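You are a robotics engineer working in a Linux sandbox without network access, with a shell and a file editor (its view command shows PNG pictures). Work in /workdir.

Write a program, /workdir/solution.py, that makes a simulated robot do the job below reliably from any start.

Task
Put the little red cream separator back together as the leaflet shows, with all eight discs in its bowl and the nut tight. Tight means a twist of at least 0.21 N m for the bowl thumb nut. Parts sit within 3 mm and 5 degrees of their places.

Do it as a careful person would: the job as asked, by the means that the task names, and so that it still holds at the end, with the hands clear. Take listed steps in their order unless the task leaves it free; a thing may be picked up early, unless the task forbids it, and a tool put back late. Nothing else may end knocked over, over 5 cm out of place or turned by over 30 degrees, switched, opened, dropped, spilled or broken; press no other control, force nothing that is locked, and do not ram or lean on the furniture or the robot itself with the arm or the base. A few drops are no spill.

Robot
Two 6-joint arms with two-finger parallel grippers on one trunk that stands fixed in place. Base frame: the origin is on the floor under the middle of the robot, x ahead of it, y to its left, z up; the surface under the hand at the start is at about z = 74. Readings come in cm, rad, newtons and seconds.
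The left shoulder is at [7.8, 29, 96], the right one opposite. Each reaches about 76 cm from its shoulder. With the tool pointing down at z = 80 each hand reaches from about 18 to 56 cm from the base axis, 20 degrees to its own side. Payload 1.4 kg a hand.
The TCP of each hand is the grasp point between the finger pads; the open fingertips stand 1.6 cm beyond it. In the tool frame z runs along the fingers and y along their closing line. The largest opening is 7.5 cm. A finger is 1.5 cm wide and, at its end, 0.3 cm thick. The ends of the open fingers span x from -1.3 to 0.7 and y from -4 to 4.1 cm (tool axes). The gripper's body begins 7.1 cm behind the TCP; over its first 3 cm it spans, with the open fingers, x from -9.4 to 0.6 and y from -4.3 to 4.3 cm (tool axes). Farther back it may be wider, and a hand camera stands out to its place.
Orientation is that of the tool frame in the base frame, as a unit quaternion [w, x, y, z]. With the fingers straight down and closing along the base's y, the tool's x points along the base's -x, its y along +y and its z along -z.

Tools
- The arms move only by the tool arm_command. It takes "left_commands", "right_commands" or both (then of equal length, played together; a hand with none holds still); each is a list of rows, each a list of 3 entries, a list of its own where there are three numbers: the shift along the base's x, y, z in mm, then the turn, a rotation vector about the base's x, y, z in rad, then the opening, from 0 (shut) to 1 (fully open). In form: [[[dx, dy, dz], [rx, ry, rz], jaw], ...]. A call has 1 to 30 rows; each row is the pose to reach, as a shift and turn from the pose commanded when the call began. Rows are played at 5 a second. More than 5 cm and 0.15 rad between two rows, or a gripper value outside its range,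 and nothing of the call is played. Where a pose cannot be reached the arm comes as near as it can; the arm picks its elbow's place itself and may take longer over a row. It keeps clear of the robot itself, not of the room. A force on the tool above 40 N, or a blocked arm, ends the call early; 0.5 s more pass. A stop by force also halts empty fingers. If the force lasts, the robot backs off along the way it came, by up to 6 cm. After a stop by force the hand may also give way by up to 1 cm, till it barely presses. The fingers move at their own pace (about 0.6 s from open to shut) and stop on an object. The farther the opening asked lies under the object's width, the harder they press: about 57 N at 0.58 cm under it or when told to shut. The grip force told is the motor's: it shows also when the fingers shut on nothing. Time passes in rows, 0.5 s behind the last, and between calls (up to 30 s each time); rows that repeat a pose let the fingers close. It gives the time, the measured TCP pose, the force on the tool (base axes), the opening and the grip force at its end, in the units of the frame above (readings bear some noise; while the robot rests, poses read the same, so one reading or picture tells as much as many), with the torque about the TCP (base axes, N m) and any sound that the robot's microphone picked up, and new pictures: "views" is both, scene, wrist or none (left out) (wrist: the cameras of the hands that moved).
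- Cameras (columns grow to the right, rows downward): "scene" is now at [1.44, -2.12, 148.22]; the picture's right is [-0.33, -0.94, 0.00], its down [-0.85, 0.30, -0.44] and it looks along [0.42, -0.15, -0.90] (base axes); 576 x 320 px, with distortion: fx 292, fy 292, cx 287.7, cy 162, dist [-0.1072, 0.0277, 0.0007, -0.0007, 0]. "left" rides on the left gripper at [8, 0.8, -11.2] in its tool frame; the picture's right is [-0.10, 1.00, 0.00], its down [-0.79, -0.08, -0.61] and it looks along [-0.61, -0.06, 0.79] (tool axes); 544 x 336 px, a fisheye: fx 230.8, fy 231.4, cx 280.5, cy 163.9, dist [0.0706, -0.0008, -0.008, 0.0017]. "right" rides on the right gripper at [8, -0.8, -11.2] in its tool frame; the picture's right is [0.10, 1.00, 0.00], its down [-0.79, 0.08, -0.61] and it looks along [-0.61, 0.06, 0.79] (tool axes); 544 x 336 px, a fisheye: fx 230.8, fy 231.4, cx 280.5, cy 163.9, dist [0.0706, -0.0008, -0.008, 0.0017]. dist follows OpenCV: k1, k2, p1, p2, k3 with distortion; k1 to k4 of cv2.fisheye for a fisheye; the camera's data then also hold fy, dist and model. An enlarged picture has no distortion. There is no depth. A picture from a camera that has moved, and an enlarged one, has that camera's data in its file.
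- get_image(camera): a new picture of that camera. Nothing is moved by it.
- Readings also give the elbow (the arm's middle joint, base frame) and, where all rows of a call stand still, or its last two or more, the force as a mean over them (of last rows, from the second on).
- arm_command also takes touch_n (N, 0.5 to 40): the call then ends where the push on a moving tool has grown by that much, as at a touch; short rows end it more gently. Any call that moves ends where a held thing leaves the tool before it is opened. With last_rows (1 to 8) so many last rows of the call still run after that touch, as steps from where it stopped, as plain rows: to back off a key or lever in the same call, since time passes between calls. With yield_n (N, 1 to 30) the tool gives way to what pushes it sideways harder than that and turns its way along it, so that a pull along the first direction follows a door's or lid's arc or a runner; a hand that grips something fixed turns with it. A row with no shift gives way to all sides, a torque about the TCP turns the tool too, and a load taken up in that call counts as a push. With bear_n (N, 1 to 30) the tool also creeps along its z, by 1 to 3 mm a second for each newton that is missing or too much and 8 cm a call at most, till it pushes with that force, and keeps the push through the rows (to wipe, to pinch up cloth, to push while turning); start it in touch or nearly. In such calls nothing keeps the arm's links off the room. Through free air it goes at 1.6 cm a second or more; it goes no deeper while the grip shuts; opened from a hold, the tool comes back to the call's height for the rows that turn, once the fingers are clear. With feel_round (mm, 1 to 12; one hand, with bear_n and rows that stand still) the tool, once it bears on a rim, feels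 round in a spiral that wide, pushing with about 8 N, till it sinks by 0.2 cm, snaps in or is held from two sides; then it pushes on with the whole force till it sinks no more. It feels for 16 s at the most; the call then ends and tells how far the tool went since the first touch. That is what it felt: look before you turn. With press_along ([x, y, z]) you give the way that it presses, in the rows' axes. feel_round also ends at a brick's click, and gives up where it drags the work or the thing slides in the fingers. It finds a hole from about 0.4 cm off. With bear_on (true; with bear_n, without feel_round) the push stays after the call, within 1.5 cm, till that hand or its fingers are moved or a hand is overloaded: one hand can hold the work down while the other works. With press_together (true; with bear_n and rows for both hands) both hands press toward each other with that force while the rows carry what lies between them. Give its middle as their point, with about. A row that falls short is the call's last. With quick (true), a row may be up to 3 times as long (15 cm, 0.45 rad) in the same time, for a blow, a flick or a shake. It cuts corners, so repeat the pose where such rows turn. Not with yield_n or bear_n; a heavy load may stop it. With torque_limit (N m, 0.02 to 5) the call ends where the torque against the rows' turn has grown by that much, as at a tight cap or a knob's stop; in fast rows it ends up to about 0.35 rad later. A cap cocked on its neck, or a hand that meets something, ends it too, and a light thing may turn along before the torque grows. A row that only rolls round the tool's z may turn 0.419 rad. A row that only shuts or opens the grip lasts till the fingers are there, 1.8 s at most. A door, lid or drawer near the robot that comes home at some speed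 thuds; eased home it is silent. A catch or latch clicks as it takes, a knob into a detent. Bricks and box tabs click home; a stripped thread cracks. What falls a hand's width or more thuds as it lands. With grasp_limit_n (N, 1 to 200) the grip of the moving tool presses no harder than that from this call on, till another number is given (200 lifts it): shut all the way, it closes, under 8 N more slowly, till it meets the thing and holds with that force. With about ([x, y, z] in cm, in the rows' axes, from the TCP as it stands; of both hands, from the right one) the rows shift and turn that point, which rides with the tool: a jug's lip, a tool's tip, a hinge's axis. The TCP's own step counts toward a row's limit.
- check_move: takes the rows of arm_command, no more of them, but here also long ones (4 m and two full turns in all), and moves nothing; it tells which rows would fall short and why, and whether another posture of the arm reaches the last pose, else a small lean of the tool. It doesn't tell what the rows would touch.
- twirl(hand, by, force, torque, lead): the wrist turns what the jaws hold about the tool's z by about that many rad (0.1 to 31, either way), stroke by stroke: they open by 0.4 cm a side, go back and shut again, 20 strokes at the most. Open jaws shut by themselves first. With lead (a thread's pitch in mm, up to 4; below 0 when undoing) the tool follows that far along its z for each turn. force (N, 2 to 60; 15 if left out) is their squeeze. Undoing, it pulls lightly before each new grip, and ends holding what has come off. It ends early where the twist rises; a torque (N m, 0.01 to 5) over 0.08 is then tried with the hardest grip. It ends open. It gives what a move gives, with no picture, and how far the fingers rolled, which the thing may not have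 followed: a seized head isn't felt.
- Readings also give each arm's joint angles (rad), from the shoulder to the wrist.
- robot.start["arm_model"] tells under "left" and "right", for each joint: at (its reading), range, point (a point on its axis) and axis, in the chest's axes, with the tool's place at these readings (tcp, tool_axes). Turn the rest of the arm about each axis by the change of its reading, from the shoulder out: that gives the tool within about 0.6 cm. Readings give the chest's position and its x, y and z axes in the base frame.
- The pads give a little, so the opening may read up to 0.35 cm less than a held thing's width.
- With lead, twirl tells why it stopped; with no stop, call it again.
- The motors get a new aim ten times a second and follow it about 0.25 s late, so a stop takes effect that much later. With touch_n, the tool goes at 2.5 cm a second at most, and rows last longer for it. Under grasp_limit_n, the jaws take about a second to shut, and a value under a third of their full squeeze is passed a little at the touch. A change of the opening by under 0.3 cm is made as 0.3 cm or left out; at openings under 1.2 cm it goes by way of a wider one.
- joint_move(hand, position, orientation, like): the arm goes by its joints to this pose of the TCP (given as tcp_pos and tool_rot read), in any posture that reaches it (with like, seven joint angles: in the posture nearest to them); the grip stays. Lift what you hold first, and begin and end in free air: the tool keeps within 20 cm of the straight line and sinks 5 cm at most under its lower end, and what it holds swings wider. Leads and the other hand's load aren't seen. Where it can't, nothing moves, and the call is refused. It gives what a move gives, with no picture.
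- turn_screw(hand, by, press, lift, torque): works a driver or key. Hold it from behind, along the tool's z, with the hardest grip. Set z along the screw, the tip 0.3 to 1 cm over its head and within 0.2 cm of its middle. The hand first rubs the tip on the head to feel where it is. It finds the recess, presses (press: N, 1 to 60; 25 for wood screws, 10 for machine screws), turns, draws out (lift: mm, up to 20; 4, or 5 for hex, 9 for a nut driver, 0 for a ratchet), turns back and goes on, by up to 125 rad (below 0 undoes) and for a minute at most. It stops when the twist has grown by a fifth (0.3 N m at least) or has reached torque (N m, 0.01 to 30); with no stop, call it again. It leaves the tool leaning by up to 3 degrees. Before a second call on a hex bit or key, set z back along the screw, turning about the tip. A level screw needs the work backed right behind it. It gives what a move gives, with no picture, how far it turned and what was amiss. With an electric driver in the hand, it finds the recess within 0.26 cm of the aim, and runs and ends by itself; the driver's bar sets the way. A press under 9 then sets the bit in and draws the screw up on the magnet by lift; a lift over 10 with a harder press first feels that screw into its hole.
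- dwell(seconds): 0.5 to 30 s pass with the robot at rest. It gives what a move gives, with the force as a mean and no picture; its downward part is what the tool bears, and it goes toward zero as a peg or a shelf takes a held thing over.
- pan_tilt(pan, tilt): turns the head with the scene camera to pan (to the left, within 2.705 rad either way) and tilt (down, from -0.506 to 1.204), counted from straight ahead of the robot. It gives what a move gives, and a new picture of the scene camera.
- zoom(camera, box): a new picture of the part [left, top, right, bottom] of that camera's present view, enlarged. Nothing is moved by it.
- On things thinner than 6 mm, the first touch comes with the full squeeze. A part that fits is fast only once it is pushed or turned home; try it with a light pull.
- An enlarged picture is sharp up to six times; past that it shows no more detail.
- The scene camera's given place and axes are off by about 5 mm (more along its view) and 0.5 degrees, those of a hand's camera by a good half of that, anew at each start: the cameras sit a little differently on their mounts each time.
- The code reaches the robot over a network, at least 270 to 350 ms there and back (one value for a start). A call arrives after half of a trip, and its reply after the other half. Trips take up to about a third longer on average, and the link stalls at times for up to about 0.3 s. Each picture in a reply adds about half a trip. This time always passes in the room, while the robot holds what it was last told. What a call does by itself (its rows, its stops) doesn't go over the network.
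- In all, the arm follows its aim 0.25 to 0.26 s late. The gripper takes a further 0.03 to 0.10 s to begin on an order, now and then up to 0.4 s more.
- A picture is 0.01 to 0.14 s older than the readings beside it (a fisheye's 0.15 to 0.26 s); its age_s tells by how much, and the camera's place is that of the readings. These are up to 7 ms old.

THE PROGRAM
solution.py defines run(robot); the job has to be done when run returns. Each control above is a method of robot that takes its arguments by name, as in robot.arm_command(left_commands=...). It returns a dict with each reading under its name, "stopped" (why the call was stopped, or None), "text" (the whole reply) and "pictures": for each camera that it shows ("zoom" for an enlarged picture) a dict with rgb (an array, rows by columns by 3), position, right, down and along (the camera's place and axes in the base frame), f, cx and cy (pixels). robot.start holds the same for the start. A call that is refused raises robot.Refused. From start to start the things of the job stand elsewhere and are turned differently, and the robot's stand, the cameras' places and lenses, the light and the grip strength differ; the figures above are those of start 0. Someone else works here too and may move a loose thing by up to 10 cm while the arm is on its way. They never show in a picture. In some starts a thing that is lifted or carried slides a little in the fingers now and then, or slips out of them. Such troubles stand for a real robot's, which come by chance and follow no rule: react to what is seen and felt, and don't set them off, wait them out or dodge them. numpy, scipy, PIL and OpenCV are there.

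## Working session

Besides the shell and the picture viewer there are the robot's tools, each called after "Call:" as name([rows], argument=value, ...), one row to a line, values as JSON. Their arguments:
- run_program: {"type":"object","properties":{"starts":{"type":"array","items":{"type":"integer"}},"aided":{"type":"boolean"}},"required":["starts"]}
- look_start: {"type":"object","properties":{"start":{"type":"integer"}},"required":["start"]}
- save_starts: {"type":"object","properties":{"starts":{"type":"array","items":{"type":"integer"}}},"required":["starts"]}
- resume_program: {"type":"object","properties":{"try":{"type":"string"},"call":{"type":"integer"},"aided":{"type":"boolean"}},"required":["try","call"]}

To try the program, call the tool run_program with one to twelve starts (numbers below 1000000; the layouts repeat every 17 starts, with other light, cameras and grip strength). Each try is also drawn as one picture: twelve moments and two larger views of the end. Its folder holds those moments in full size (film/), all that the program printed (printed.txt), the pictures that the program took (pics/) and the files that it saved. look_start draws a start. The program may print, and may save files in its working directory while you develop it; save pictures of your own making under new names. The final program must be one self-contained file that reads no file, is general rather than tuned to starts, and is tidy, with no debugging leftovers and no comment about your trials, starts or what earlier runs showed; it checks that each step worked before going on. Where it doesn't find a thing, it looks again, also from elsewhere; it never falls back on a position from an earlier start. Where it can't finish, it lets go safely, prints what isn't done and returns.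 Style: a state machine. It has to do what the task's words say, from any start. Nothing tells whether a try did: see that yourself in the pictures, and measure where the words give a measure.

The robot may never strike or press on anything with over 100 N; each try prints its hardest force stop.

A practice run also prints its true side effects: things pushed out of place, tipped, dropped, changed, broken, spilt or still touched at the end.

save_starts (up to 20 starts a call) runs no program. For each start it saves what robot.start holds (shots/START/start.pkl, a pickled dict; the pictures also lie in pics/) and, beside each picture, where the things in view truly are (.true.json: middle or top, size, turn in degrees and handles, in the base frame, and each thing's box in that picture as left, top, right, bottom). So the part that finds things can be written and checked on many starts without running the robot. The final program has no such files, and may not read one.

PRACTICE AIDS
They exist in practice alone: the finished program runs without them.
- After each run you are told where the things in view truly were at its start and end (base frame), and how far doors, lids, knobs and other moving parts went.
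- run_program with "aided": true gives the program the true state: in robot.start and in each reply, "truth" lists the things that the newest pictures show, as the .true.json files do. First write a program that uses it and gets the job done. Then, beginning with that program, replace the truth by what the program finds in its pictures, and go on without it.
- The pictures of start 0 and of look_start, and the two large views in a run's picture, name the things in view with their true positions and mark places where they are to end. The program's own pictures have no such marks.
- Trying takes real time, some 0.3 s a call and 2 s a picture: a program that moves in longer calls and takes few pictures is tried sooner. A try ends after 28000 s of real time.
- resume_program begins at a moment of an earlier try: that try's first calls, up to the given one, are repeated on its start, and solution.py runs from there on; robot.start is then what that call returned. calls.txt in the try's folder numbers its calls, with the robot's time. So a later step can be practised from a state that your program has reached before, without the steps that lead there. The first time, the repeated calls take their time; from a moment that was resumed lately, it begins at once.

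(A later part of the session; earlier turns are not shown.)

```bash
cd /workdir; sed -n 1,360p dev/src/g_job.py
```

```text
# ---------------------------------------------------------------- the job

MOST_SETBACKS = 12      # for each step
AWKWARD = 4.5           # cost of a plan over which a part is rather passed on to the other arm
TURN = 2 * np.pi


class Failure(Exception):
    """The job can't go on."""


def lined_up(T, target, keep_bearing=False):
    """The target, turned about its axis to be nearest to the pose unless its bearing matters."""
    return target if keep_bearing else pose(target[:3, 3], swing(T[:3, 2], target[:3, 2]) @ T[:3, :3])


class Job:
    """A state machine: each state is a method that returns the next state."""

    def __init__(self, robot):
        self.robot = robot
        self.world = World(robot)
        self.steps = list(STEPS)
        self.arm = self.part = self.plan = None
        self.load = None            # the held part, in the tool frame
        self.setbacks, self.failed_plans, self.grip_higher = 0, [], 0.0
        self.stroke = None          # tool poses round the nut
        self.turned = None          # how far the nut has been turned since it was put on
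        self.nut_resists = False

    def note(self, *what): pass

    @property
    def step(self):
        return self.steps[0]

    @property
    def grip(self):
        return self.plan.grip

    @property
    def support(self):
        return self.world.of_kind(self.step.on)[0]

    @property
    def held(self):
        pieces = self.load.pieces
        if self.part.kind is RING and self.arm.width < 5.4:     # it is squashed between the fingers
            across, squash = self.plan.hold[:3, 1], 1 - (self.arm.width + 0.15) / (2 * RING.shape.radius)
            pieces = [(RING.shape, pose(rotation=np.eye(3) - squash * np.outer(across, across)))]
        return Body(pieces, self.arm.tool @ self.load.T)

    def candidates(self):
        return [part for part in self.world.of_kind(self.step.kind) if not part.seated]

    def seat(self, height=0.0):
        """Where the part of this step belongs, or a pose that much higher."""
        seat = self.support.T @ pose(UP * (self.step.height + height))
        if self.step.bearing is not None:
            seat = seat @ spin(yaw_of(self.world.stand.T) + self.step.bearing - yaw_of(seat))
        return seat

    def seat_for(self, T, height=0.0):
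        """The same, turned as the part at this pose best goes there."""
        return lined_up(T, self.seat(height), self.step.bearing is not None)

    def tool_over_seat(self, height):
        return self.seat_for(self.held.T, height) @ inverse(self.load.T)

    def off_seat(self):
        """The twist by which the part lies off its seat."""
        return twist_to(self.seat_for(self.part.T), self.part.T)

    def sits(self):
        return np.all(sizes(self.off_seat()) < (0.3, self.step.play, self.step.lean * DEG))

    def clear_height(self):
        """Height over the seat at which the part passes over the tower."""
        return max(part.top for part in self.world.tower) - self.seat()[2, 3] + 1.2

    def lowest(self):
        """How near over its seat the held part is brought; the fingertips that reach under the ring stay clear."""
        under = self.held.position[2] - apply(self.arm.tool, finger_points(self.arm.width))[:, 2].min()
        return self.step.drop + (max(under, 0) if self.part.kind is RING else 0)

    def can_insert(self):
        """Tells whether the hand, as it now holds the part, has reach and room at the seat."""
        world, arm = self.world, self.arm
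        tools = np.array([self.tool_over_seat(height) for height in (self.lowest(), self.step.mouth + 0.8)])
        gaps = np.minimum(hand_clearance(world, arm, tools, arm.width, world.tower),
                          clearance(world, apply_all(tools, finger_points(arm.width))) + 0.3)
        self.note("room", gaps.round(2), arm.joints_for(tools)[1].round(2))
        return gaps.min() > -0.2 and arm.joints_for(tools)[1].min() > -0.03

    def grips(self):
        """Tells by the opening whether the fingers are shut on the part."""
        width = self.arm.width
        return 2.35 < width < 5.95 if self.part.kind is RING else -0.45 < width - self.grip.width < 0.25

    def grip_pose(self):
        """The tool's pose at the part, with the fingertips clear of what lies under the part."""
        goal = self.part.T @ self.plan.hold
        tips = apply(goal, finger_points(self.grip.width))[:, 2].min()
        if self.world.on_tower(self.part):
            floor = self.seat(0.12)[2, 3]
        else:
            floor = min(MAT, self.part.points()[:, 2].min()) - 0.1
        return raised(goal, max(floor - tips, 0) + self.grip_higher)

    def plan_for(self, part, target, rise, keep_bearing):
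        """The better of the two arms' ways to take the part to the target, or None."""
        plans = [best_plan(self.world, arm, part, target, rise, keep_bearing, self.failed_plans)
                 for arm in self.world.arms]
        return min(filter(None, plans), key=lambda plan: plan.cost + (plan.arm is not self.arm), default=None)

    def plan_to_seat(self, part):
        step, grip = self.step, grip_for(self.world, part)
        lowest = step.drop + (grip.depth - grip.height) * (part.kind is RING)
        return self.plan_for(part, self.seat(lowest), self.clear_height() - lowest + 0.5, step.bearing is not None)

    def plan_to_pass_on(self, direct_cost):
        """A plan to set the part down where the other arm gets at it well, if that is the better way."""
        part, place = self.part, free_place(self.world, self.part)
        if place is None or part.holder or len(part.pieces) > 1 or self.world.on_tower(part):
            return None
        first, second = self.plan_for(part, place, pick_rise(part), False), self.plan_to_seat(Part(part.kind, place))
        if first and second and max(first.cost, second.cost + 2.5) < direct_cost:
            return replace(first, to_seat=False)
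        return None

    def setback(self, what):
        """Counts an attempt at this step that has failed."""
        self.note("setback", what)
        self.setbacks += 1
        if self.setbacks >= MOST_SETBACKS:
            raise Failure(f"the {self.step.kind.name} {what}")

    # ------------------------------------------------------------ moves

    def travel(self, arm, goal, **options):
        if arm.move(route(self.world, arm, goal, self.load if arm is self.arm else None), **options):
            raise Blocked

    def rise(self, height):
        self.arm.move([(raised(self.arm.tool, height), True, BRISK)])

    def park(self, arm):
        if np.linalg.norm((arm.tool - arm.parked())[:3, 3]) > 3:
            self.travel(arm, arm.parked())

    def take_over(self, arm):
        """Makes this arm the one that works."""
        for other in self.world.arms:
            if other is not arm:
                self.arm = other
                self.park(other)
        self.arm = arm
        if not arm.calibrated:
            self.calibrate(arm)

    def overlook(self, aside, back, turned, tilt):
        """Brings the hand high over the table, short of a point beside the stand, and turns it inward (degrees)."""
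        arm, side = self.arm, np.sign(self.arm.turret[1])
        height = max(body.top for body in self.world.bodies()) + 10
        way = (self.world.stand.position + [0, side * aside, 0] - arm.turret) * [1, 1, 0]
        place = arm.turret * [1, 1, 0] + unit(way) * min(np.linalg.norm(way) - back, 44) + UP * min(height, 102)
        heading = np.arctan2(way[1], way[0]) - side * turned * DEG
        arm.move(route(self.world, arm, pose(place, tool_axes(heading, tilt * DEG))), FULL_OPENING)

    def calibrate(self, arm):
        """Looks at the table from a few sides to learn the arm's errors."""
        fingers_found, views = False, 0
        for view in ((22, 8, 25, 15), (5, 9, -20, 25), (15, 14, 0, 20), (10, 5, 10, 30), (30, 10, 0, 20)):
            self.overlook(*view)
            fingers_found = fingers_found or arm.find_fingers()
            views += fingers_found and self.world.locate_camera(arm.look_round())
            self.note("calibrate", arm.side, fingers_found, views)
            if views == 2:
                arm.calibrated = True
                return
        raise Failure(f"the {arm.side} hand's camera can't find its bearings")

    def lower(self, height, speed):
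        """Lowers the held part to a height over its seat; the soft arm limits the push.  Returns the height reached."""
        self.arm.move([(self.tool_over_seat(height), True, speed)], free=False)
        self.note("descend", height, twist_to(self.tool_over_seat(0), self.arm.tool))
        return (self.held.position - self.seat()[:3, 3])[2]

    @staticmethod
    def let_go(arm, opening, rise):
        """Opens the hand and draws it up."""
        arm.set_opening(opening, 2)
        arm.move([(raised(arm.tool, 1.5), True, SLOW), (raised(arm.tool, rise), True, BRISK)])

    # ------------------------------------------------------------ measurements

    def measure_tower(self, body):
        """Measures the tower in a picture that holds the body, too.  Returns the picture and whether it was seen."""
        rim = self.world.rim
        crown = rim.points()
        picture = self.arm.look(np.vstack([body.points(), crown[crown[:, 2] > rim.top - 0.5]]))
        marks = dict.fromkeys([rim, self.support, self.world.tower[-1]])
        fits = [self.world.observe(picture, mark, [body]) for mark in marks]
        self.note("tower", fits)
        return picture, any(fit.support > GOOD_FIT for fit in fits)

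    def measure_held(self):
        """Measures the tower and the held part.  Returns for each whether it was seen."""
        world, arm = self.world, self.arm
        if not self.grips():
            raise Slipped
        picture, tower_seen = self.measure_tower(self.held)
        pivot = apply(arm.tool, self.plan.contact)
        for scale in (1, 3):
            prior = spread(np.array([0.2, 0.04, 0.2]) * scale, np.array([1, 3, 1]) * scale * DEG, arm.tool[:3, :3])
            fit = match(picture, [self.held], world.screens(picture, [self.held]), pivot, prior, tries=3)
            if fit.support > GOOD_FIT:
                self.load.T = inverse(arm.tool) @ motion(fit.twist, pivot) @ self.held.T
                break
        self.note("measure", picture, fit)
        return tower_seen, fit.support > GOOD_FIT

    def measure_placed(self, depth=0.0):
        """Measures the part that was let go, so deep under its seat or higher.  Returns whether it was seen."""
        world, part = self.world, self.part
        part.T = expected = lined_up(part.T, self.seat(-depth))
        if part in world.parts:
            world.take_out(part)
        picture, _ = self.measure_tower(part)
        world.parts.append(part)

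        def fit_at(height, scale):
            part.T = raised(expected, height)
            noise = spread(np.array([0.12, 0.12, 0.2]) * scale, [2 * DEG * scale, 2 * DEG * scale, part.kind.turns])
            world.belief.renew(part, noise, self.support.rates(part.position))
            return world.fit(picture, part, tries=3)

        lowest = -1.0 if part.kind is NUT else -self.step.play      # lower down it would be the part beneath
        for scale, heights in ((1, [0.0]), (1, [0.3]), (3, np.arange(0, self.step.mouth + 0.7, 1.2))):
            fits = [(fit.support, height) for height in heights for fit in [fit_at(height, scale)[2]]
                    if fit.support > GOOD_FIT and height + fit.twist[2] > lowest]
            if fits:
                world.take_in(picture, *fit_at(max(fits)[1], scale))
                break
        else:
            part.T = expected
        self.note("verify", picture, fits, self.off_seat())
        return bool(fits)

    # ------------------------------------------------------------ states: finding the parts

    def survey(self):
        world = self.world
        for arm in world.arms:
            arm.move([(arm.parked(), False, FAST)])
        for pan in (0.0, 0.6, -0.7):
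            for guess in search(world.head.aim(pan, 1.0), STAND, pose((45, 0, MAT)), (30, 55), 2):
                centre = guess[:3, 3]
                pictures = [world.head.look(centre + [1, 0, 1], 60)]
                world.admit(world.sightings(pictures[0], STAND, centre, (6, 6), False))
                if world.parts:
                    world.stand.seated, world.leaflet = True, Body(LEAFLET, world.stand.T)
                    pictures += [world.head.look(centre + [ahead, aside, 1], 60)
                                 for ahead in (-8, 9) for aside in (25, -30)]
                    return self.choose if world.find_in(pictures, centre, (28, 60)) else self.look_elsewhere
        raise Failure("the stand is not found")

    def look_around(self):
        """Looks for a lost part near its last place."""
        if self.part in self.world.parts:
            self.world.take_out(self.part)
            self.world.doubts.append(self.part.position)
        self.turned = None
        self.park(self.arm)
        centre = self.part.position * [1, 1, 0] + UP * MAT
        picture = self.world.head.look(centre, 50)
        found = self.world.find_in([picture], centre, (14, 14))
        self.note("around", picture, found)
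        return self.choose if found else self.look_elsewhere

    def look_elsewhere(self):
        """Searches the whole table with the scene camera."""
        world = self.world
        for arm in world.arms:
            self.park(arm)
        for offset in ((-14, 34), (14, 34), (-14, -42), (12, -42), (-14, 0), (14, 0), (0, 58), (0, -64)):
            centre = world.stand.position + (*offset, 1)
            picture = world.head.look(centre, 60)
            self.note("elsewhere", picture, [kind.name for kind in world.missing()])
            if world.find_in([picture], centre, (20, 30)):
                return self.choose
        return self.look_closely

    def look_closely(self):
        """Looks with the hand cameras into the places that are hidden from the scene camera."""
        world = self.world
        for arm in world.arms:
            self.take_over(arm)
            for view in ((18, 0, 40, 25), (38, 8, 0, 25)):
                self.overlook(*view)
                picture = arm.look_round()
                self.note("closely", picture, [kind.name for kind in world.missing()])
                if world.find_in([picture], arm.tool[:3, 3] * [1, 1, 0] + [8, 0, MAT], (24, 28)):
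                    return self.choose
        if not (self.candidates() or world.doubts):
            raise Failure(f"the {self.step.kind.name} is not found")
        world.doubts = []
        return self.choose

    def look_for_tower(self):
        """The tower is not under the hand; someone may have moved it."""
        self.setback("can't be lined up, for the separator is not seen")
        self.park(self.arm)
        found = self.world.find_tower()
        self.note("tower found", found, self.world.stand.position)
        return self.carry if found else self.put_back

    # ------------------------------------------------------------ states: taking a part to its seat

    def choose(self):
        """Picks the part, the arm and the grip for the next step."""
        if not self.steps:
            return self.finish
        if not self.candidates():
            return self.look_elsewhere
        for self.part in sorted(self.candidates(), key=lambda part: level_distance(part.position, self.seat()[:3, 3])):
            plan = self.plan_to_seat(self.part)
            if not plan or plan.cost > AWKWARD:
                plan = self.plan_to_pass_on(plan.cost if plan else np.inf) or plan
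            if plan:
                self.plan, ready = plan, plan.arm.calibrated
                self.take_over(plan.arm)
                return self.approach if ready else self.choose
        self.setback("can't be brought to its place by either arm")
        return self.look_around

    def approach(self):
        """Brings the open hand over the part and measures where that is."""
        world, arm, part = self.world, self.arm, self.part
        self.travel(arm, raised(part.T @ self.plan.hold, pick_rise(part)), opening=self.grip.opening)
        picture = arm.look(part.points())
        fit = world.observe(picture, part, tries=3)
        if fit.support < GOOD_FIT:
            world.belief.loosen(part, world.resting_spread(part, True))
            fit = world.observe(picture, part, tries=5)
        self.note("approach", picture, fit)
        if fit.support < GOOD_FIT:
            self.setback("is not where it was")
            self.failed_plans.append(self.plan)
            return self.verify if world.on_tower(part) else self.look_around
        return self.grasp

    def grasp(self):
        world, arm, part, grip = self.world, self.arm, self.part, self.grip
        goal = self.grip_pose()
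        high, low = [part.T @ raised(self.plan.hold, height)
                     for height in (pick_rise(part) - 0.5, part.kind.shape.height - grip.height + grip.depth + 0.4)]
        if arm.move([(high, True, BRISK), (low, True, BRISK)]):
            raise Blocked
```

```bash
cd /workdir; sed -n 360,700p dev/src/g_job.py
```

```text
            raise Blocked
        arm.settle(low, (0.2, 0.6))
        arm.move([(goal, True, 0.8)], free=False)
        self.note("descend", twist_to(goal, arm.tool))
        if arm.tool[2, 3] - goal[2, 3] < 0.7:
            arm.settle(goal, (0.12, 0.2), 2)
            if grip.press:
                arm.move([(raised(goal, -grip.press), True, SLOW)], free=False)
            self.note("at grip", twist_to(goal, arm.tool))
            arm.set_opening(0, 2, grasp_limit_n=grip.force)
            self.note("closed", arm.width)
            if self.grips():
                return self.lift
            self.grip_higher += 0.15 if arm.width > grip.width else -0.1
        self.setback("can't be gripped")
        self.failed_plans.append(self.plan)
        self.let_go(arm, grip.opening, pick_rise(part))
        world.belief.loosen(part, world.resting_spread(part, True))
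        return self.verify if world.on_tower(part) else self.choose

    def lift(self):
        world, arm, part = self.world, self.arm, self.part
        world.take_out(part)
        contact = self.plan.contact
        slip = apply(inverse(arm.tool) @ part.T @ self.plan.hold, contact) - contact
        self.load = Body(part.pieces, pose(slip * [1, 0, 1]) @ inverse(self.plan.hold))
        nearly_seated = np.all(sizes(self.off_seat()) < (0.7, self.step.mouth + 0.3, 10 * DEG))
        arm.move([(raised(arm.tool, 0.8 if nearly_seated else pick_rise(part)), True, 1.0)])
        self.note("lifted", arm.width)
        if not self.grips():
            raise Slipped
        return self.aim if nearly_seated else self.carry

    def carry(self):
        if not self.plan.to_seat:
            self.part.T = self.plan.target
            return self.put_back
        self.travel(self.arm, self.seat_for(self.plan.target, self.clear_height()) @ inverse(self.load.T))
        return self.align

    def align(self):
        """Lines the part up with its seat and brings it to just over the seat's mouth."""
        seen = self.measure_held()
        if not all(seen):
            self.rise(2.0)
            seen = self.measure_held()
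        if not seen[0]:
            return self.look_for_tower
        if not (seen[1] and self.can_insert()):
            self.setback("is not held fit for its seat")
            return self.put_back
        self.arm.move([(self.tool_over_seat(self.clear_height() - 0.3), True, SLOW),
                       (self.tool_over_seat(self.step.mouth + 0.8), True, 1.0)])
        return self.aim

    def aim(self):
        height = self.step.mouth + 0.8
        for _ in range(3):
            self.measure_held()
            if not self.can_insert():
                self.setback("sits badly in the fingers")
                return self.put_back
            level, _, askew = sizes(twist_to(self.held.T, self.seat_for(self.held.T, height)))
            self.arm.settle(self.tool_over_seat(height), (0.07, 0.35))
            self.note("aim", level, askew / DEG, twist_to(self.held.T, self.seat_for(self.held.T, height)))
            if level < 0.4 and askew < 3 * DEG:
                break
        return self.insert

    def insert(self):
        """Lowers the part.  Where it lands on a rim, it is lifted and aimed anew."""
        step = self.step
        if step.drop:
            stages = [(self.lowest(), self.lowest() + (0.9 if step.kind is RING else 0.55))]
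        else:
            stages = [(-step.push, np.clip(step.mouth / 2, 0.35, 0.6))]
        if step.mouth - 1.1 > stages[0][0] + 0.5:
            stages.insert(0, (step.mouth - 1.1, step.mouth - 0.5))
        for (height, bar), speed in zip(stages, (SLOW, 1.0)):
            reached = self.lower(height, speed)
            if reached > bar:
                self.setback("does not go onto its seat")
                self.arm.move([(self.tool_over_seat(max(step.mouth, reached) + 0.8), True, SLOW)])
                return self.aim
        if step.kind is RING:
            self.arm.settle(self.tool_over_seat(height), (0.1, 0.2), 2)
            self.note("settled", twist_to(self.tool_over_seat(0), self.arm.tool))
        return self.release

    def release(self):
        self.part.T, self.load = self.held.T, None
        rise = self.clear_height() + 0.5 - self.off_seat()[2]
        self.let_go(self.arm, self.grip.opening, max(rise, pick_rise(self.part)))
        return self.verify

    def verify(self):
        """Looks whether the part sits on its seat; if not, it is taken up again."""
        seen = self.measure_placed()
        if not (seen and self.sits()):
            self.rise(2.5)
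            seen = self.measure_placed()
        if not seen:
            self.setback("is not seen on its seat")
            return self.look_around
        if not self.sits():
            self.setback("does not sit right")
            return self.choose
        return self.brace if self.part.kind is NUT else self.next_step

    def next_step(self):
        self.part.seated = True
        self.setbacks, self.failed_plans, self.grip_higher, self.turned = 0, [], 0.0, None
        self.world.doubts = []
        self.steps.pop(0)
        return self.choose

    # ------------------------------------------------------------ states: tightening the nut

    def nut_frame(self):
        """The pose of the nut for which the fingers are set; they cover it all along the thread."""
        return self.seat(0.2 - THREAD)

    def brace(self):
        """One hand takes hold of the hood, for the bowl spins freely on its spindle."""
        world, hood = self.world, self.world.of_kind(HOOD)[0]
        self.turned = self.turned or 0.0
        best = best_brace(world, hood, self.nut_frame(), world.tower + [self.part])
        if not best:
            raise Failure("the hands can't get at the bowl to tighten the nut")
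        arm, hold, turner = best
        self.note("brace", arm.side, angle_between(hold[:3, 2], -UP) / DEG)
        if not turner.calibrated:
            self.take_over(turner)
        self.take_over(arm)
        for height in (5.0, 2.0):
            self.travel(arm, raised(hood.T @ hold, height), opening=FULL_OPENING)
            picture = arm.look(np.vstack([hood.points(), self.part.points(), raised(hood.T, -3)[:3, 3]]))
            fits = [world.observe(picture, part, tries=3) for part in (world.stand, hood)]
            self.note("hover", picture, fits)
            if max(fit.support for fit in fits) < GOOD_FIT:
                self.setback("can't be tightened, for the bowl is not seen")
                self.park(arm)
                world.find_tower()
                return self.brace
        arm.move([(hood.T @ hold, True, 0.8)])
        arm.settle(hood.T @ hold, (0.08, 0.3))
        self.note("at grip", twist_to(hood.T @ hold, arm.tool))
        arm.set_opening(0, 2, grasp_limit_n=30)
        self.note("closed", arm.width, twist_to(hood.T @ hold, arm.tool))
        if abs(arm.width - GRIPS[HOOD].width) > 0.45:
            self.setback("can't be tightened, for the bowl is not held")
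            self.let_go(arm, FULL_OPENING, 5.0)
            return self.brace
        arm.move([(raised(hood.T @ hold, -1.0), True, SLOW)], free=False)
        self.note("descend", twist_to(hood.T @ hold, arm.tool))
        world.bracing, self.arm = {arm: arm.tool}, turner
        self.stroke = best_stroke(world, turner, self.nut_frame(), world.tower + [self.part])[1]
        if self.stroke is None:
            raise Blocked
        self.note("stroke", turner.side, len(self.stroke), angle_between(self.stroke[0][:3, 2], -UP) / DEG)
        return self.reach_nut

    def leave_bowl(self):
        """Both hands let go, the one at the nut first."""
        self.let_go(self.arm, self.grip.opening, 4.0)
        self.arm.move(route(self.world, self.arm, self.arm.parked()))
        (self.arm,), self.world.bracing = self.world.bracing, {}
        self.arm.move([(self.arm.tool, True, SLOW)], free=False)
        self.let_go(self.arm, FULL_OPENING, 7.0)

    def reach_nut(self):
        """The other hand comes over the nut and looks how far it has run down."""
        self.travel(self.arm, raised(self.nut_frame() @ self.stroke[0], 3.5), opening=self.grip.opening)
        seen = self.measure_placed(-self.off_seat()[2])
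        depth = -self.off_seat()[2]
        self.note("turns", self.turned / TURN, depth)
        if self.turned > 4 * TURN and depth < 0.15 or self.turned < TURN and not seen:
            self.setback("does not take the thread")
            self.leave_bowl()
            self.turned = None
            return self.choose
        if self.turned > 12 * TURN:
            self.setback("does not get tight")
        return self.tighten if self.nut_resists or self.turned > 8.5 * TURN else self.screw

    def twist(self, angle, force, torque, speed):
        """Turns the nut stroke by stroke, clockwise for an angle over 0.  Returns whether it resisted with the torque."""
        arm, goal, sense = self.arm, self.turned + angle, int(np.sign(angle))
        tools = self.nut_frame() @ self.stroke[::sense]
        while (goal - self.turned) * sense > 15 * DEG:
            arm.move([(tools[0], True, 0.8)])
            arm.settle(tools[0], (0.12, 0.25), 2)
            arm.set_opening(0, 2, grasp_limit_n=force)
            self.note("closed", arm.width, arm.torque)
            if not self.grips():
                raise Slipped
            for piece in [tools] if speed == FAST else np.array_split(tools[1:], len(tools) // 2):
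                legs = [(raised(tool, -0.5), True, speed) for tool in piece]
                stopped = arm.move(legs, free=False, torque_limit=torque) or ""
                resists = "torque" in stopped or sense * arm.torque[2] > torque + FRICTION
                self.note("twist", arm.width, arm.torque, twist_to(piece[-1], arm.tool))
                if stopped or resists:
                    break
            reached = int(np.argmin([sizes(twist_to(arm.tool, tool))[2] for tool in tools]))
            self.turned += sense * reached * (HEADINGS[1] - HEADINGS[0])
            arm.set_opening(self.grip.opening, 2)
            arm.move([(tool, True, FAST) for tool in tools[reached::-1]])
            if resists:
                return True
            if stopped:
                raise Blocked
        return False

    def screw(self):
        """Runs the nut down the thread."""
        self.nut_resists = self.twist(2 * TURN, 25, 0.18, FAST)
        return self.reach_nut

    def tighten(self):
        """Turns slowly with the hardest grip.  The nut is tight when it resists twice at the same place."""
        self.nut_resists = self.twist(TURN / 2, 60, TIGHT, 1.0)
        place = self.turned
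        if not (self.nut_resists and self.twist(TURN / 8, 60, TIGHT, 1.0) and self.turned - place < 35 * DEG):
            return self.reach_nut
        if self.turned < 4 * TURN and self.off_seat()[2] > -0.35:
            return self.unscrew
        self.leave_bowl()
        return self.next_step

    def unscrew(self):
        """The nut has jammed at the top of the thread: it is turned back to let it start anew."""
        self.setback("jams on the thread")
        self.twist(-self.turned - TURN / 2, 60, 2 * TIGHT, FAST)
        self.turned, self.nut_resists = 0.0, False
        return self.reach_nut

    # ------------------------------------------------------------ states: troubles and the end

    def recover(self):
        """The part has slipped out of the fingers, unless it has only given way in them."""
        self.setback("keeps slipping out of the fingers")
        if self.world.bracing:
            self.nut_resists = self.turned > 4 * TURN
            self.let_go(self.arm, self.grip.opening, 3.5)
            return self.reach_nut
        if self.load:
            if self.grips():
                return self.carry
            if self.world.on_tower(self.held):
                return self.release
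            self.part.T, self.load = self.held.T, None
        self.let_go(self.arm, self.grip.opening, 2.0)
        return self.look_around

    def back_off(self):
        """The arm has met something or its own limits."""
        self.setback("can't be reached")
        if not self.plan:
            return self.choose if self.world.parts else self.survey
        if self.world.bracing:
            self.leave_bowl()
        self.rise(3.0)
        if self.turned is not None:
            return self.brace
        if self.load:
            return self.put_back if self.setbacks % 4 == 0 else self.carry
        self.failed_plans.append(self.plan)
        return self.choose

    def put_back(self):
        """Sets the held part down at its place on the mat."""
        arm, part = self.arm, self.part
        goal = part.T @ inverse(self.load.T)
        arm.move(route(self.world, arm, raised(goal, pick_rise(part)), self.load))
        arm.settle(raised(goal, pick_rise(part)), (0.1, 0.4))
        arm.move([(goal, True, SLOW)], free=False)
        self.load = None
        self.let_go(arm, self.grip.opening, pick_rise(part))
        self.world.put_down(part)
        self.failed_plans.append(self.plan)
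        return self.choose

    def finish(self):
        for arm in self.world.arms:
            self.arm = arm
            self.park(arm)

    def give_up(self, reason):
        """Lets go of everything safely and tells what is left to do."""
        for needed, action in ((self.world.bracing, self.leave_bowl), (self.load, self.put_back),
                               (self.world.parts, self.finish)):
            if needed:
                with contextlib.suppress(Blocked, Slipped, self.robot.Refused):
                    action()
        print(f"Stopped: {reason}.  Not done:", ", ".join(step.kind.name for step in self.steps))


def run(robot):
    job = Job(robot)
    state = job.survey
    while state:
        try:
            state = state()
        except Slipped:
            state = job.recover
        except (Blocked, robot.Refused):
            state = job.back_off if job.steps else None
        except Failure as failure:
            state = job.give_up(failure)
```

```bash
cd /workdir; cat dev/dbg.py; cat dev/x11.py; cat dev/build.sh dev/ed.py dev/resume.sh dev/lg.sh; cat dev/show.py; cat dev/draw.py
```

```text
# ---- dev harness
import pickle, time, zlib, base64, traceback, io
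np.set_printoptions(precision=2,suppress=True,linewidth=200)
class Counter:
    def __init__(s,robot,n=0): s._r=robot; s.n=n; s.start=robot.start; s.Refused=robot.Refused; s.clock=0
    def __getattr__(s,name):
        f=getattr(s._r,name)
        def g(**k):
            r=f(**k); REC.append((s.n+1,name,k,{a:b for a,b in r.items() if a!='pictures'})); s.n+=1; s.clock=r.get('clock',s.clock); s.truth=r.get('truth')
            if 'sound' in r.get('text','').lower() or 'heard' in r.get('text','').lower(): LOG.append(f"   [{s.n}] SOUND "+' | '.join(l for l in r['text'].split('\n') if 'sound' in l.lower() or 'heard' in l.lower())[:200])
            if r.get('stopped') and 'by as much as was asked' not in r['stopped']: LOG.append(f"   [{s.n}] STOP "+str(r['stopped'])[:200])
            return r
        return g
LOG=[]; REC=[]
def fmt(x):
    if isinstance(x,Fit): return 'fit(%.2f/%d %s %s)'%(x.support,x.count,x.twist[:3].round(2),(x.twist[3:]/DEG).round(1))
    if isinstance(x,np.ndarray) and x.shape==(6,): return '%s %s'%(x[:3].round(2),(x[3:]/DEG).round(1))
    if isinstance(x,(list,tuple)): return ' '.join(fmt(y) for y in x)
    if isinstance(x,float): return '%.2f'%x
    return str(x)
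TRUE_NAME={'thumb nut':'nut','float':'float','tank':'tank','plug':'plug'}
def truth_text(job,truth,what):
    if not truth or job.part is None: return ''
    if isinstance(truth,dict): truth=sum([v if isinstance(v,list) else [v] for v in truth.values()],[])
    if job.part.kind is NUT and not job.load: return ' '+' '.join('%s%s t%s y%s'%(t['name'][5:],np.array(t['centre']),t.get('tilt'),t.get('yaw')) for t in truth if isinstance(t,dict) and t.get('name') in('bowl base','bowl hood'))
    body=job.held if job.load else job.part; name=job.part.kind.name
    c=[t for t in truth if isinstance(t,dict) and TRUE_NAME.get(name,name) in t.get('name','') and 'centre' in t and (name!='float' or 'chamber' not in t['name'])]
    if not c: return ''
    t=min(c,key=lambda t:np.linalg.norm(np.array(t['centre'])-body.middle))
    return ' T%s t%s y%s'%((np.array(t['centre'])-body.middle).round(2),t.get('tilt'),t.get('yaw'))+(' z%s'%t.get('foot_top_z') if what=='verify' else '')
def note(job,*what):
    n=job.robot.n; items=[]; tail=''
    for x in what:
        if isinstance(x,Picture):
            a=x.source if isinstance(x.source,Arm) else None
            d=dict(rgb=x.rgb,T=x.T.copy(),f=x.focal,c=x.centre,lens=x.lens,k=x.k,what=what[0],parts=[(p.kind.name,p.T.copy(),p.holder is not None) for p in job.world.parts],held=(job.part.kind.name,job.held.T) if job.load else None,tool=a.tool if a else None,width=a.width if a else None)
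            d['rgb']=cv2.imencode('.png',x.rgb)[1].tobytes(); d['truth']=job.robot.__dict__.get('truth')
            pickle.dump(d,open(f'p{n:04d}.pkl','wb')); tail=truth_text(job,d['truth'],what[0])
        else: items.append(fmt(x))
    a=job.arm
    if a is not None and what[0] in('descend','closed','lifted','inserted','twist'): items.append('F%s g%.0f'%(np.array(a.reply[a.side+'_force']).round(0),a.reply.get(a.side+'_grip_force',0))+(' L'+fmt(a.lead) if what[0]=='lifted' and job.part.kind is TANK else ''))
    LOG.append(f"  [{n} {job.robot.clock:.0f}s] "+' '.join(items)+tail)
Job.note=note
def statics():
    S={'k'+k.name:k for k in KINDS}; S.update({'p'+k.name:k.pieces for k in KINDS}); S.update({'s%d'%i:s for i,s in enumerate(STEPS)}); S.update(LEAFLET=LEAFLET,PEG=PEG,BARS=BARS,SOCKET=SOCKET,ringshape=RING.shape)
    S.update({'c'+n:v for n,v in globals().items() if isinstance(v,type) and n in('Job','World','Belief','Head','Arm','Part','Body','Plan','Kinematics','Calibration','Picture','Grip')}); return S
def freeze(job):
    S={id(v):k for k,v in statics().items()}; S[id(job.robot)]='robot'
    class P(pickle.Pickler):
        def persistent_id(s,o):
            if isinstance(o,Picture): return 'view' if o is job.world.head.view else 'none'
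            if isinstance(o,np.ndarray) and o.dtype==np.uint8 and o.ndim==3: return 'img%d,%d'%o.shape[:2]
            return S.get(id(o))
    b=io.BytesIO(); v=job.world.head.view; pickle.dump(None if v is None else dict(position=v.T[:3,3],right=v.T[:3,0],down=v.T[:3,1],along=v.T[:3,2],f=v.focal[0],fy=v.focal[1],cx=v.centre[0],cy=v.centre[1],model=v.lens,dist=v.k),b); P(b).dump(job); return zlib.compress(b.getvalue())
def thaw(blob,robot):
    b=io.BytesIO(zlib.decompress(blob)); v=pickle.load(b); S=statics(); S['robot']=robot; S['none']=None
    if v: S['view']=Picture({**v,'rgb':np.zeros((320,576,3),np.uint8)})
    class U(pickle.Unpickler):
        def persistent_load(s,k): return np.zeros((*map(int,k[3:].split(',')),3),np.uint8) if k.startswith('img') else S[k]
    job=U(b).load()
    if v: S['view'].source=job.world.head
    return job
_route=route
def route(world,arm,goal,load=None):
    legs=_route(world,arm,goal,load); tips=np.vstack([finger_points(arm.width)]+([load.points()] if load else [])); j=arm.trajectory(legs) if DEEP else None
    if DEEP:
        T=arm.calibration.true_poses(j,0.0); g=np.minimum(hand_clearance(world,arm,T,arm.width),clearance(world,apply_all(T,tips)))
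        if g.min()<min(g[0],g[-1],1.5)-.4: LOG.append('   ROUTE gap %.1f (ends %.1f %.1f)'%(g.min(),g[0],g[-1]))
    return legs
CAP=11800; RESUME=None; STOP_AT=None; HOOK=None; DEEP=True
def last_look(job):
    if not job.robot.start.get('truth'): return
    for tilt in (.38,.5,.7):
        p=job.world.stand.position; r=job.robot.pan_tilt(pan=float(np.arctan2(p[1],p[0])),tilt=tilt); t=r.get('truth') or []
        if isinstance(t,dict): t=sum([v if isinstance(v,list) else [v] for v in t.values()],[])
        LOG.append('END '+'; '.join('%s %s t%s y%s'%(x['name'],x['centre'],x.get('tilt'),x.get('yaw')) for x in t if isinstance(x,dict) and 'centre' in x and ('disc' not in x['name'] or level_distance(np.array(x['centre']),p)>1)))
def run(robot):
    if RESUME:
        n,name,blob=RESUME; robot=Counter(robot,n); job=thaw(base64.b64decode(blob),robot); state=getattr(job,name)
    else:
        robot=Counter(robot); job=Job(robot); state=job.survey
    t0=time.time(); end='done'
    try:
        if HOOK: state=HOOK(job,state)
        while state:
            name=state.__name__; k=len(STEPS)-len(job.steps)
            if name in('choose','insert','tighten','release','verify','grasp','align','aim','brace','reach_nut','screw','recover','back_off','look_around'): open(f's{robot.n:04d}_{k}-{name}.bin','wb').write(freeze(job))
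            if time.time()-t0>CAP: end='TIMECAP'; break
            if name=='choose' and STOP_AT is not None and k>=STOP_AT: end='stopped'; break
            if name=='approach' and job.plan: LOG.append(f"== step {k} {job.step.kind.name} {job.arm.side} cost {job.plan.cost:.1f}{'' if job.plan.to_seat else ' RELAY'} tilt {angle_between(job.plan.hold[:3,2],-UP)/DEG:.0f} at {job.part.position}")
            elif name not in('choose','grasp','lift','carry','align','aim','insert','release','verify','next_step'): LOG.append('-> '+name)
            try: state=state()
            except Slipped: state=job.recover
            except (Blocked,robot.Refused) as e:
                state=job.back_off if job.steps else None
                LOG.append('   BLOCKED '+repr(e)[:200]+' '+traceback.format_exc().split(', in ')[-1].split()[0]+(' lead '+fmt(twist_to(job.arm.read,job.arm.commanded))+' | '.join(l for l in job.arm.reply['text'].split('\n') if 'reach' in l)[:200] if job.arm else ''))
            except Failure as f: end='FAILURE '+str(f); LOG.append(end); state=job.give_up(f)
            open('log.txt','w').write('\n'.join(LOG)+'\n')
        last_look(job)
    except Exception: end='CRASH '+traceback.format_exc()[-700:]
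    pickle.dump((({a:b for a,b in robot.start.items() if a!='pictures'}),REC),open('rec.pkl','wb'))
    LOG.append(end); open('log.txt','w').write('\n'.join(LOG)+'\n')
    print(end,'| step',len(STEPS)-len(job.steps),'setbacks',sum('setback' in l for l in LOG),'real %.0f s'%(time.time()-t0))
def where(job):
    t=job.robot.start['truth']
    if isinstance(t,dict): t=sum([v if isinstance(v,list) else [v] for v in t.values()],[])
    c=np.array([x for x in t if 'stand' in x['name']][0]['centre'][:2])
    S={0:(41,-10),1:(50,-.7),2:(45,-10.4),3:(40,-17.5),4:(46,-10),7:(46,-20),8:(40.5,-15),9:(41,-20),13:(45,-5),14:(51,-15),16:(51,-5)}
    return min(S,key=lambda k:np.linalg.norm(c-S[k]))
DROPS={0:[9],1:[1],2:[10,16],3:[15],4:[14],7:[11],8:[9,17],9:[12],13:[13]}; SHIFT={4:5}
SKIP={1:1,9:2,10:1,11:2,12:1,16:1}
def HOOK(job,state):
    L=where(job); LOG.append(f'layout {L}'); drops=list(DROPS.get(L,[])); done=[]; real=Job.carry; give_up=Job.give_up; shift=[SHIFT.get(L)]
    def carry(self):
        k=len(STEPS)-len(self.steps); arm=self.arm
        if k==shift[0]:
            shift[0]=None; LOG.append('INJECT tower shift')
            for p in self.world.tower: p.T=pose((3,-6,0))@p.T
        if k not in drops or not self.plan.to_seat: return real(self)
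        drops.remove(k); done.append(k)
        legs=route(self.world,arm,self.seat_for(self.plan.target,self.clear_height())@inverse(self.load.T),self.load)
        poses=arm.kinematics.forward(arm.trajectory(legs))[0]; poses=motion(arm.lead,poses[:,:3,3])@poses
        far=level_distance(poses[:,:3,3],poses[0,:3,3]); n=min(int(np.argmax(far>2.0)),25); P=list(poses[:n+3])
        rows=[[(10*t[:3]).tolist(),t[3:].tolist(),0.0 if i<n-2 else min((arm.width+1.5)/7.5,1)] for i,T in enumerate(P) for t in [twist_to(arm.commanded,T)]]
        arm.take_readings(self.robot.arm_command(**{arm.side+'_commands':rows})); arm.commanded=P[-1]; arm.set_opening(0,2)
        LOG.append(f'INJECT drop at {self.held.position} width {arm.width}')
        raise Slipped
    def skip(self,reason):
        k=len(STEPS)-len(self.steps); steps=self.steps; give_up(self,reason); last_look(self)
        if k in done and k in SKIP:
            LOG.append('SKIP'); del self.steps[:SKIP[k]]; self.setbacks,self.failed_plans,self.grip_higher,self.turned,self.load=0,[],0.0,None,None; self.world.doubts=[]
            return self.choose
    Job.carry=carry; Job.give_up=skip
    return state
#!/bin/bash
# usage: dev/build.sh [extra files appended]
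cd /workdir; cat dev/src/*.py > dev/core.py; cat dev/core.py "$@" > solution.py; python3 -m py_compile solution.py
def sub(f,a,b,n=1):
    import glob
    p=glob.glob('/workdir/dev/src/'+f+'*')[0]; s=open(p).read(); assert s.count(a)==n,(f,a,s.count(a)); open(p,'w').write(s.replace(a,b))
#!/bin/bash
# usage: dev/resume.sh RUN CALL [extra files]
cd /workdir; f=$(ls runs/$1/s$(printf %04d $2)_*.bin | head -1); name=${f##*-}; name=${name%.bin}; shift 2
n=$(basename $f | cut -c2-5 | sed 's/^0*//')
echo "RESUME=($n,'$name','$(base64 -w0 $f)')" > /tmp/resume.py; dev/build.sh dev/dbg.py /tmp/resume.py "$@"; echo $f $(wc -c < solution.py)
#!/bin/bash
# dev/lg.sh RUN [from-pattern] : compact log
sed -n "/${2:-.}/,\$p" /workdir/runs/$1/log.txt | grep -v 'travel None' | sed 's/-0\. /0 /g; s/-0\.\]/0]/g; s/\([0-9]\)\. /\1 /g; s/\([0-9]\)\.\]/\1]/g; s/\([ [(-]\)0\./\1./g; s/  */ /g; s/\[ /[/g; s/ \]/]/g' | cut -c1-190
import sys,pickle
from draw import *
K={k.name:k for k in KINDS}
def bodies(d):
    B=[Body(K[n].pieces,T) for n,T,h in d['parts']]
    if d['held']: B.append(Body(K[d['held'][0]].pieces,d['held'][1]))
    return B
def one(f,raw=False,k=1,gamma=.8):
    d=pickle.load(open(f,'rb')); p=undump(d); B=bodies(d)
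    sc=[gripper_body(d['tool'],d['width'])] if d['tool'] is not None else []
    im=overlay(p,[] if raw else B,sc,k=k,gamma=gamma)
    cv2.putText(im,f.split('/')[-2][-9:]+' '+f.split('/')[-1][1:5]+' '+d['what'],(4,14),0,.5,(255,255,0),1); return im
if __name__=='__main__':
    a=sys.argv[1:]; raw='-r' in a; k=2 if '-2' in a else 1; a=[x for x in a if x[0]!='-']
    ims=[]
    for x in a:
        r,ns=x.split(':'); import glob; D=glob.glob(f'/workdir/runs/{r}')[0]
        ims+=[one(f'{D}/p{int(n):04d}.pkl',raw,k) for n in ns.split(',')]
    save(ims,cols=min(len(ims),3 if len(ims)!=4 else 2))
from core import *
def overlay(pic,bodies,screens=(),k=2,crop=None,gamma=.8):
    im=cv2.resize((255*(pic.rgb/255.)**gamma).astype(np.uint8),None,fx=k,fy=k,interpolation=cv2.INTER_CUBIC)
    P,T=visible_outline(pic,list(bodies),list(screens))
    if len(P):
        u,n=pic.trace(P,T); off,s=pic.edges(u,n,2)
        for (x,y),o,w in zip((u+.5)*k-.5,off,s):
            im[int(round(y)):int(round(y))+1+(k>2),int(round(x)):int(round(x))+1+(k>2)]=(0,255,0) if w*np.exp(-.5*(o/.9)**2)>.4 else (255,0,255)
    if crop is not None:
        c=(pic.project(crop[0])*k).astype(int); h=crop[1]//2; im=np.pad(im,((h,h),(h,h),(0,0)))[c[1]:c[1]+2*h,c[0]:c[0]+2*h]
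    return im
def save(ims,cols=3,name='/workdir/dev/out/a.png'):
    h=max(i.shape[0] for i in ims); w=max(i.shape[1] for i in ims)
    ims=[np.pad(i,((0,h-i.shape[0]),(0,w-i.shape[1]),(0,0))) for i in ims]; ims+=[ims[0]*0]*(-len(ims)%cols)
    cv2.imwrite(name,np.vstack([np.hstack(ims[i:i+cols]) for i in range(0,len(ims),cols)])[:,:,::-1])
def undump(d):
    if isinstance(d['rgb'],bytes): d['rgb']=cv2.imdecode(np.frombuffer(d['rgb'],np.uint8),1)
    p=Picture(dict(rgb=d['rgb'],position=d['T'][:3,3],right=d['T'][:3,0],down=d['T'][:3,1],along=d['T'][:3,2],f=d['f'][0],fy=d['f'][1],cx=d['c'][0],cy=d['c'][1],model=d['lens'],dist=d['k'])); p.source=None; return p
```

```bash
cd /workdir; cat dev/mock.py; cat dev/fault.py; ls runs | tail -40
```

```text
# offline dry run: ideal arms, vision stubbed; catches crashes, row limits and tells the robot time
import os,sys
exec(open('/workdir/dev/lay.py').read())
class Refused(Exception): pass
class Mock:
    Refused=Refused
    def __init__(s,job):
        s.job=job; s.start=job.robot.start; s.clock=0; s.cmd={a.side:a.read.copy() for a in job.world.arms}; s.w={'left':7.5,'right':7.5}; s.pics=0; s.turn=0
    def reply(s,stopped=None):
        r=dict(clock=s.clock,stopped=stopped,text='',pictures={})
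        for k,T in s.cmd.items():
            x,y,z,w=Rotation.from_matrix(T[:3,:3]).as_quat(); r.update({k+'_tcp_pos':T[:3,3].tolist(),k+'_tool_rot':[w,x,y,z],k+'_width':s.w[k],k+'_force':[0,0,0],k+'_wrist_torque':[0,0,0]})
        return r
    def arm_command(s,left_commands=None,right_commands=None,**o):
        stopped=None
        for k,rows in(('left',left_commands),('right',right_commands)):
            if not rows: continue
            assert len(rows)<=30
            P=[s.cmd[k]]+[motion(np.r_[np.array(a)/10,b],s.cmd[k][:3,3])@s.cmd[k] for a,b,_ in rows]
            for a,b in zip(P,P[1:]):
                t=twist_to(a,b); assert np.linalg.norm(t[:3])<5 and np.linalg.norm(t[3:])<.15,t
            arm=[a for a in s.job.world.arms if a.side==k][0]; m=arm.kinematics.solve(np.array(P))[1].min()
            if m<-.01: LOG.append('   MARGIN %.2f'%m)
            if 'torque_limit' in o:
                s.turn+=sum(np.linalg.norm(twist_to(a,b)[3:]) for a,b in zip(P,P[1:]))
                if s.turn>45: stopped='torque'; P=P[:2]
            s.cmd[k]=P[-1]; j=rows[-1][2]*7.5; s.w[k]=j if j>0 else 5.7 if s.job.step.kind is NUT and abs(P[-1][2,2])<.3 else s.job.grip.width-.1; s.clock+=.2*len(rows)+.9
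        return s.reply(stopped)
    def pic(s,camera):
        s.pics+=1; s.clock+=.5; a=[a for a in s.job.world.arms if a.side==camera][0]; T=s.cmd[camera]@a.told_mount
        return dict(rgb=np.zeros((544,544,3),np.uint8),position=T[:3,3],right=T[:3,0],down=T[:3,1],along=T[:3,2],f=400,cx=272,cy=272)
    def zoom(s,camera,box): return {**s.reply(),'pictures':{'zoom':s.pic(camera)}}
    def get_image(s,camera): return {**s.reply(),'pictures':{camera:s.pic(camera)}}
    def dwell(s,seconds): s.clock+=seconds; return s.reply()
def match(picture,bodies,screens,pivot,covariance,tries=3):
    t=np.zeros(6); b=bodies[0]
    if getattr(b,'kind',None) is NUT and JOB[0].turned: t[2]=JOB[0].seat(-min(JOB[0].turned/TURN*.11,.8))[2,3]-b.position[2]
    return Fit(t,np.eye(6)*100,.7,300)
JOB=[None]
def dry(i):
    LOG.clear(); job=layout(i); del job.take_over; w=job.world; JOB[0]=job
    for a in w.arms: a.commanded=a.read.copy()
    for p in w.parts: w.belief.renew(p,spread(.1,.01))
    r=Counter(Mock(job)); job.robot=r
    for a in w.arms: a.robot=r
    state=job.choose; t=time.process_time(); end='ok'
    try:
        while state:
            if state.__name__=='approach': LOG.append(f"== {job.step.kind.name} {job.arm.side} cost {job.plan.cost:.1f}{'' if job.plan.to_seat else ' RELAY'} tilt {angle_between(job.plan.hold[:3,2],-UP)/DEG:.0f}")
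            state=state()
    except Exception: end=traceback.format_exc()[-900:]
    open(f'log{i}.txt','w').write('\n'.join(LOG))
    return f'{i} {end} clock {r.clock:.0f} calls {r.n} pics {r._r.pics} cpu {time.process_time()-t:.0f} '+' '.join(l.strip() for l in LOG if 'RELAY' in l or 'MARGIN' in l or 'stroke' in l or 'brace ' in l or 'setback' in l or 'ROUTE' in l)
if __name__=='__main__':
    os.makedirs('/tmp/mock',exist_ok=True); os.chdir('/tmp/mock')
    import multiprocessing as mp
    for r in mp.Pool(2).map(dry,[int(a) for a in sys.argv[1:]] or range(17)): print(r)
# random fault injection in the mock: looks for crashes and endless loops in the trouble states
exec(open('/workdir/dev/mock.py').read().split("if __name__")[0])
import random
DEEP=False
def faulty(seed):
    rnd=random.Random(seed); LOG.clear(); job=layout(seed%17); del job.take_over; w=job.world; JOB[0]=job
    for a in w.arms: a.commanded=a.read.copy()
    for p in w.parts: w.belief.renew(p,spread(.1,.01))
    job.steps=[s for s in STEPS if s.kind in(BASE,HOOD,NUT,SKIM_SPOUT)]
    m=Mock(job); m.turn=30; r=Counter(m); job.robot=r; r.start=m.start
    for a in w.arms: a.robot=r
    cmd=m.arm_command; P=.04 if seed%2 else .1
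    def arm_command(**k):
        x=rnd.random()
        if x<P/4: raise Refused('no')
        rep=cmd(**k); side='left' if 'left_commands' in k else 'right'
        if x<P/2: rep['stopped']='force'
        elif x<P and m.jaw0(k) and not w.bracing.keys()&{a for a in w.arms if a.side==side}: rep['stopped']='the held thing left the tool'; m.w[side]=rep[side+'_width']=0
        return rep
    m.jaw0=lambda k:(k.get('left_commands') or k.get('right_commands'))[-1][2]==0
    m.arm_command=arm_command
    real=match
    globals()['match']=lambda *a,**k:(real(*a,**k) if r.n not in blind else Fit(np.zeros(6),np.eye(6),.1,300))
    blind={n+d for n in rnd.sample(range(600),20) for d in range(rnd.choice((1,1,4)))}
    class Hd:
        def look(s,c,wd): return w.arms[0].look_round()
    w.head=Hd(); home={p.kind:p.T.copy() for p in w.parts}
    def find_in(pics,c,reach):
        if rnd.random()<.8: return False
        for k in w.missing():
            p=Part(k,home[k].copy()); w.parts.append(p); w.belief.renew(p,spread(.1,.01))
        return True
    w.find_in=find_in; w.find_tower=lambda:rnd.random()<.7
    state=job.choose; seen=set(); end='ok'; n=0
    try:
        while state and n<400:
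            n+=1; seen.add(state.__name__); LOG.append(state.__name__)
            try: state=state()
            except Slipped: state=job.recover
            except (Blocked,Refused): state=job.back_off if job.steps else None
            except Failure as f: end='fail'; state=job.give_up(f)
    except Exception: end=traceback.format_exc()[-900:]
    globals()['match']=real
    open(f'fault{seed}.txt','w').write('\n'.join(LOG))
    return seed,end,n,sorted(seen-{'choose','approach','grasp','lift','carry','align','aim','insert','release','verify','next_step'})
if __name__=='__main__':
    os.chdir('/tmp/mock'); import multiprocessing as mp
    for r in mp.Pool(2).imap(faulty,[int(a) for a in sys.argv[1:]]): print(*r,flush=True)
025_start16
025_start3
025_start4
026_start0
027_start17
027_start18
027_start19
027_start20
027_start21
027_start23
027_start25
027_start26
027_start27
027_start30
027_start31
027_start33
028_start34
028_start35
028_start36
028_start37
028_start38
028_start41
028_start42
028_start43
028_start45
028_start47
028_start48
028_start50
029_start34
029_start35
029_start36
029_start37
029_start38
029_start41
029_start42
029_start43
029_start45
029_start47
029_start48
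029_start50
```

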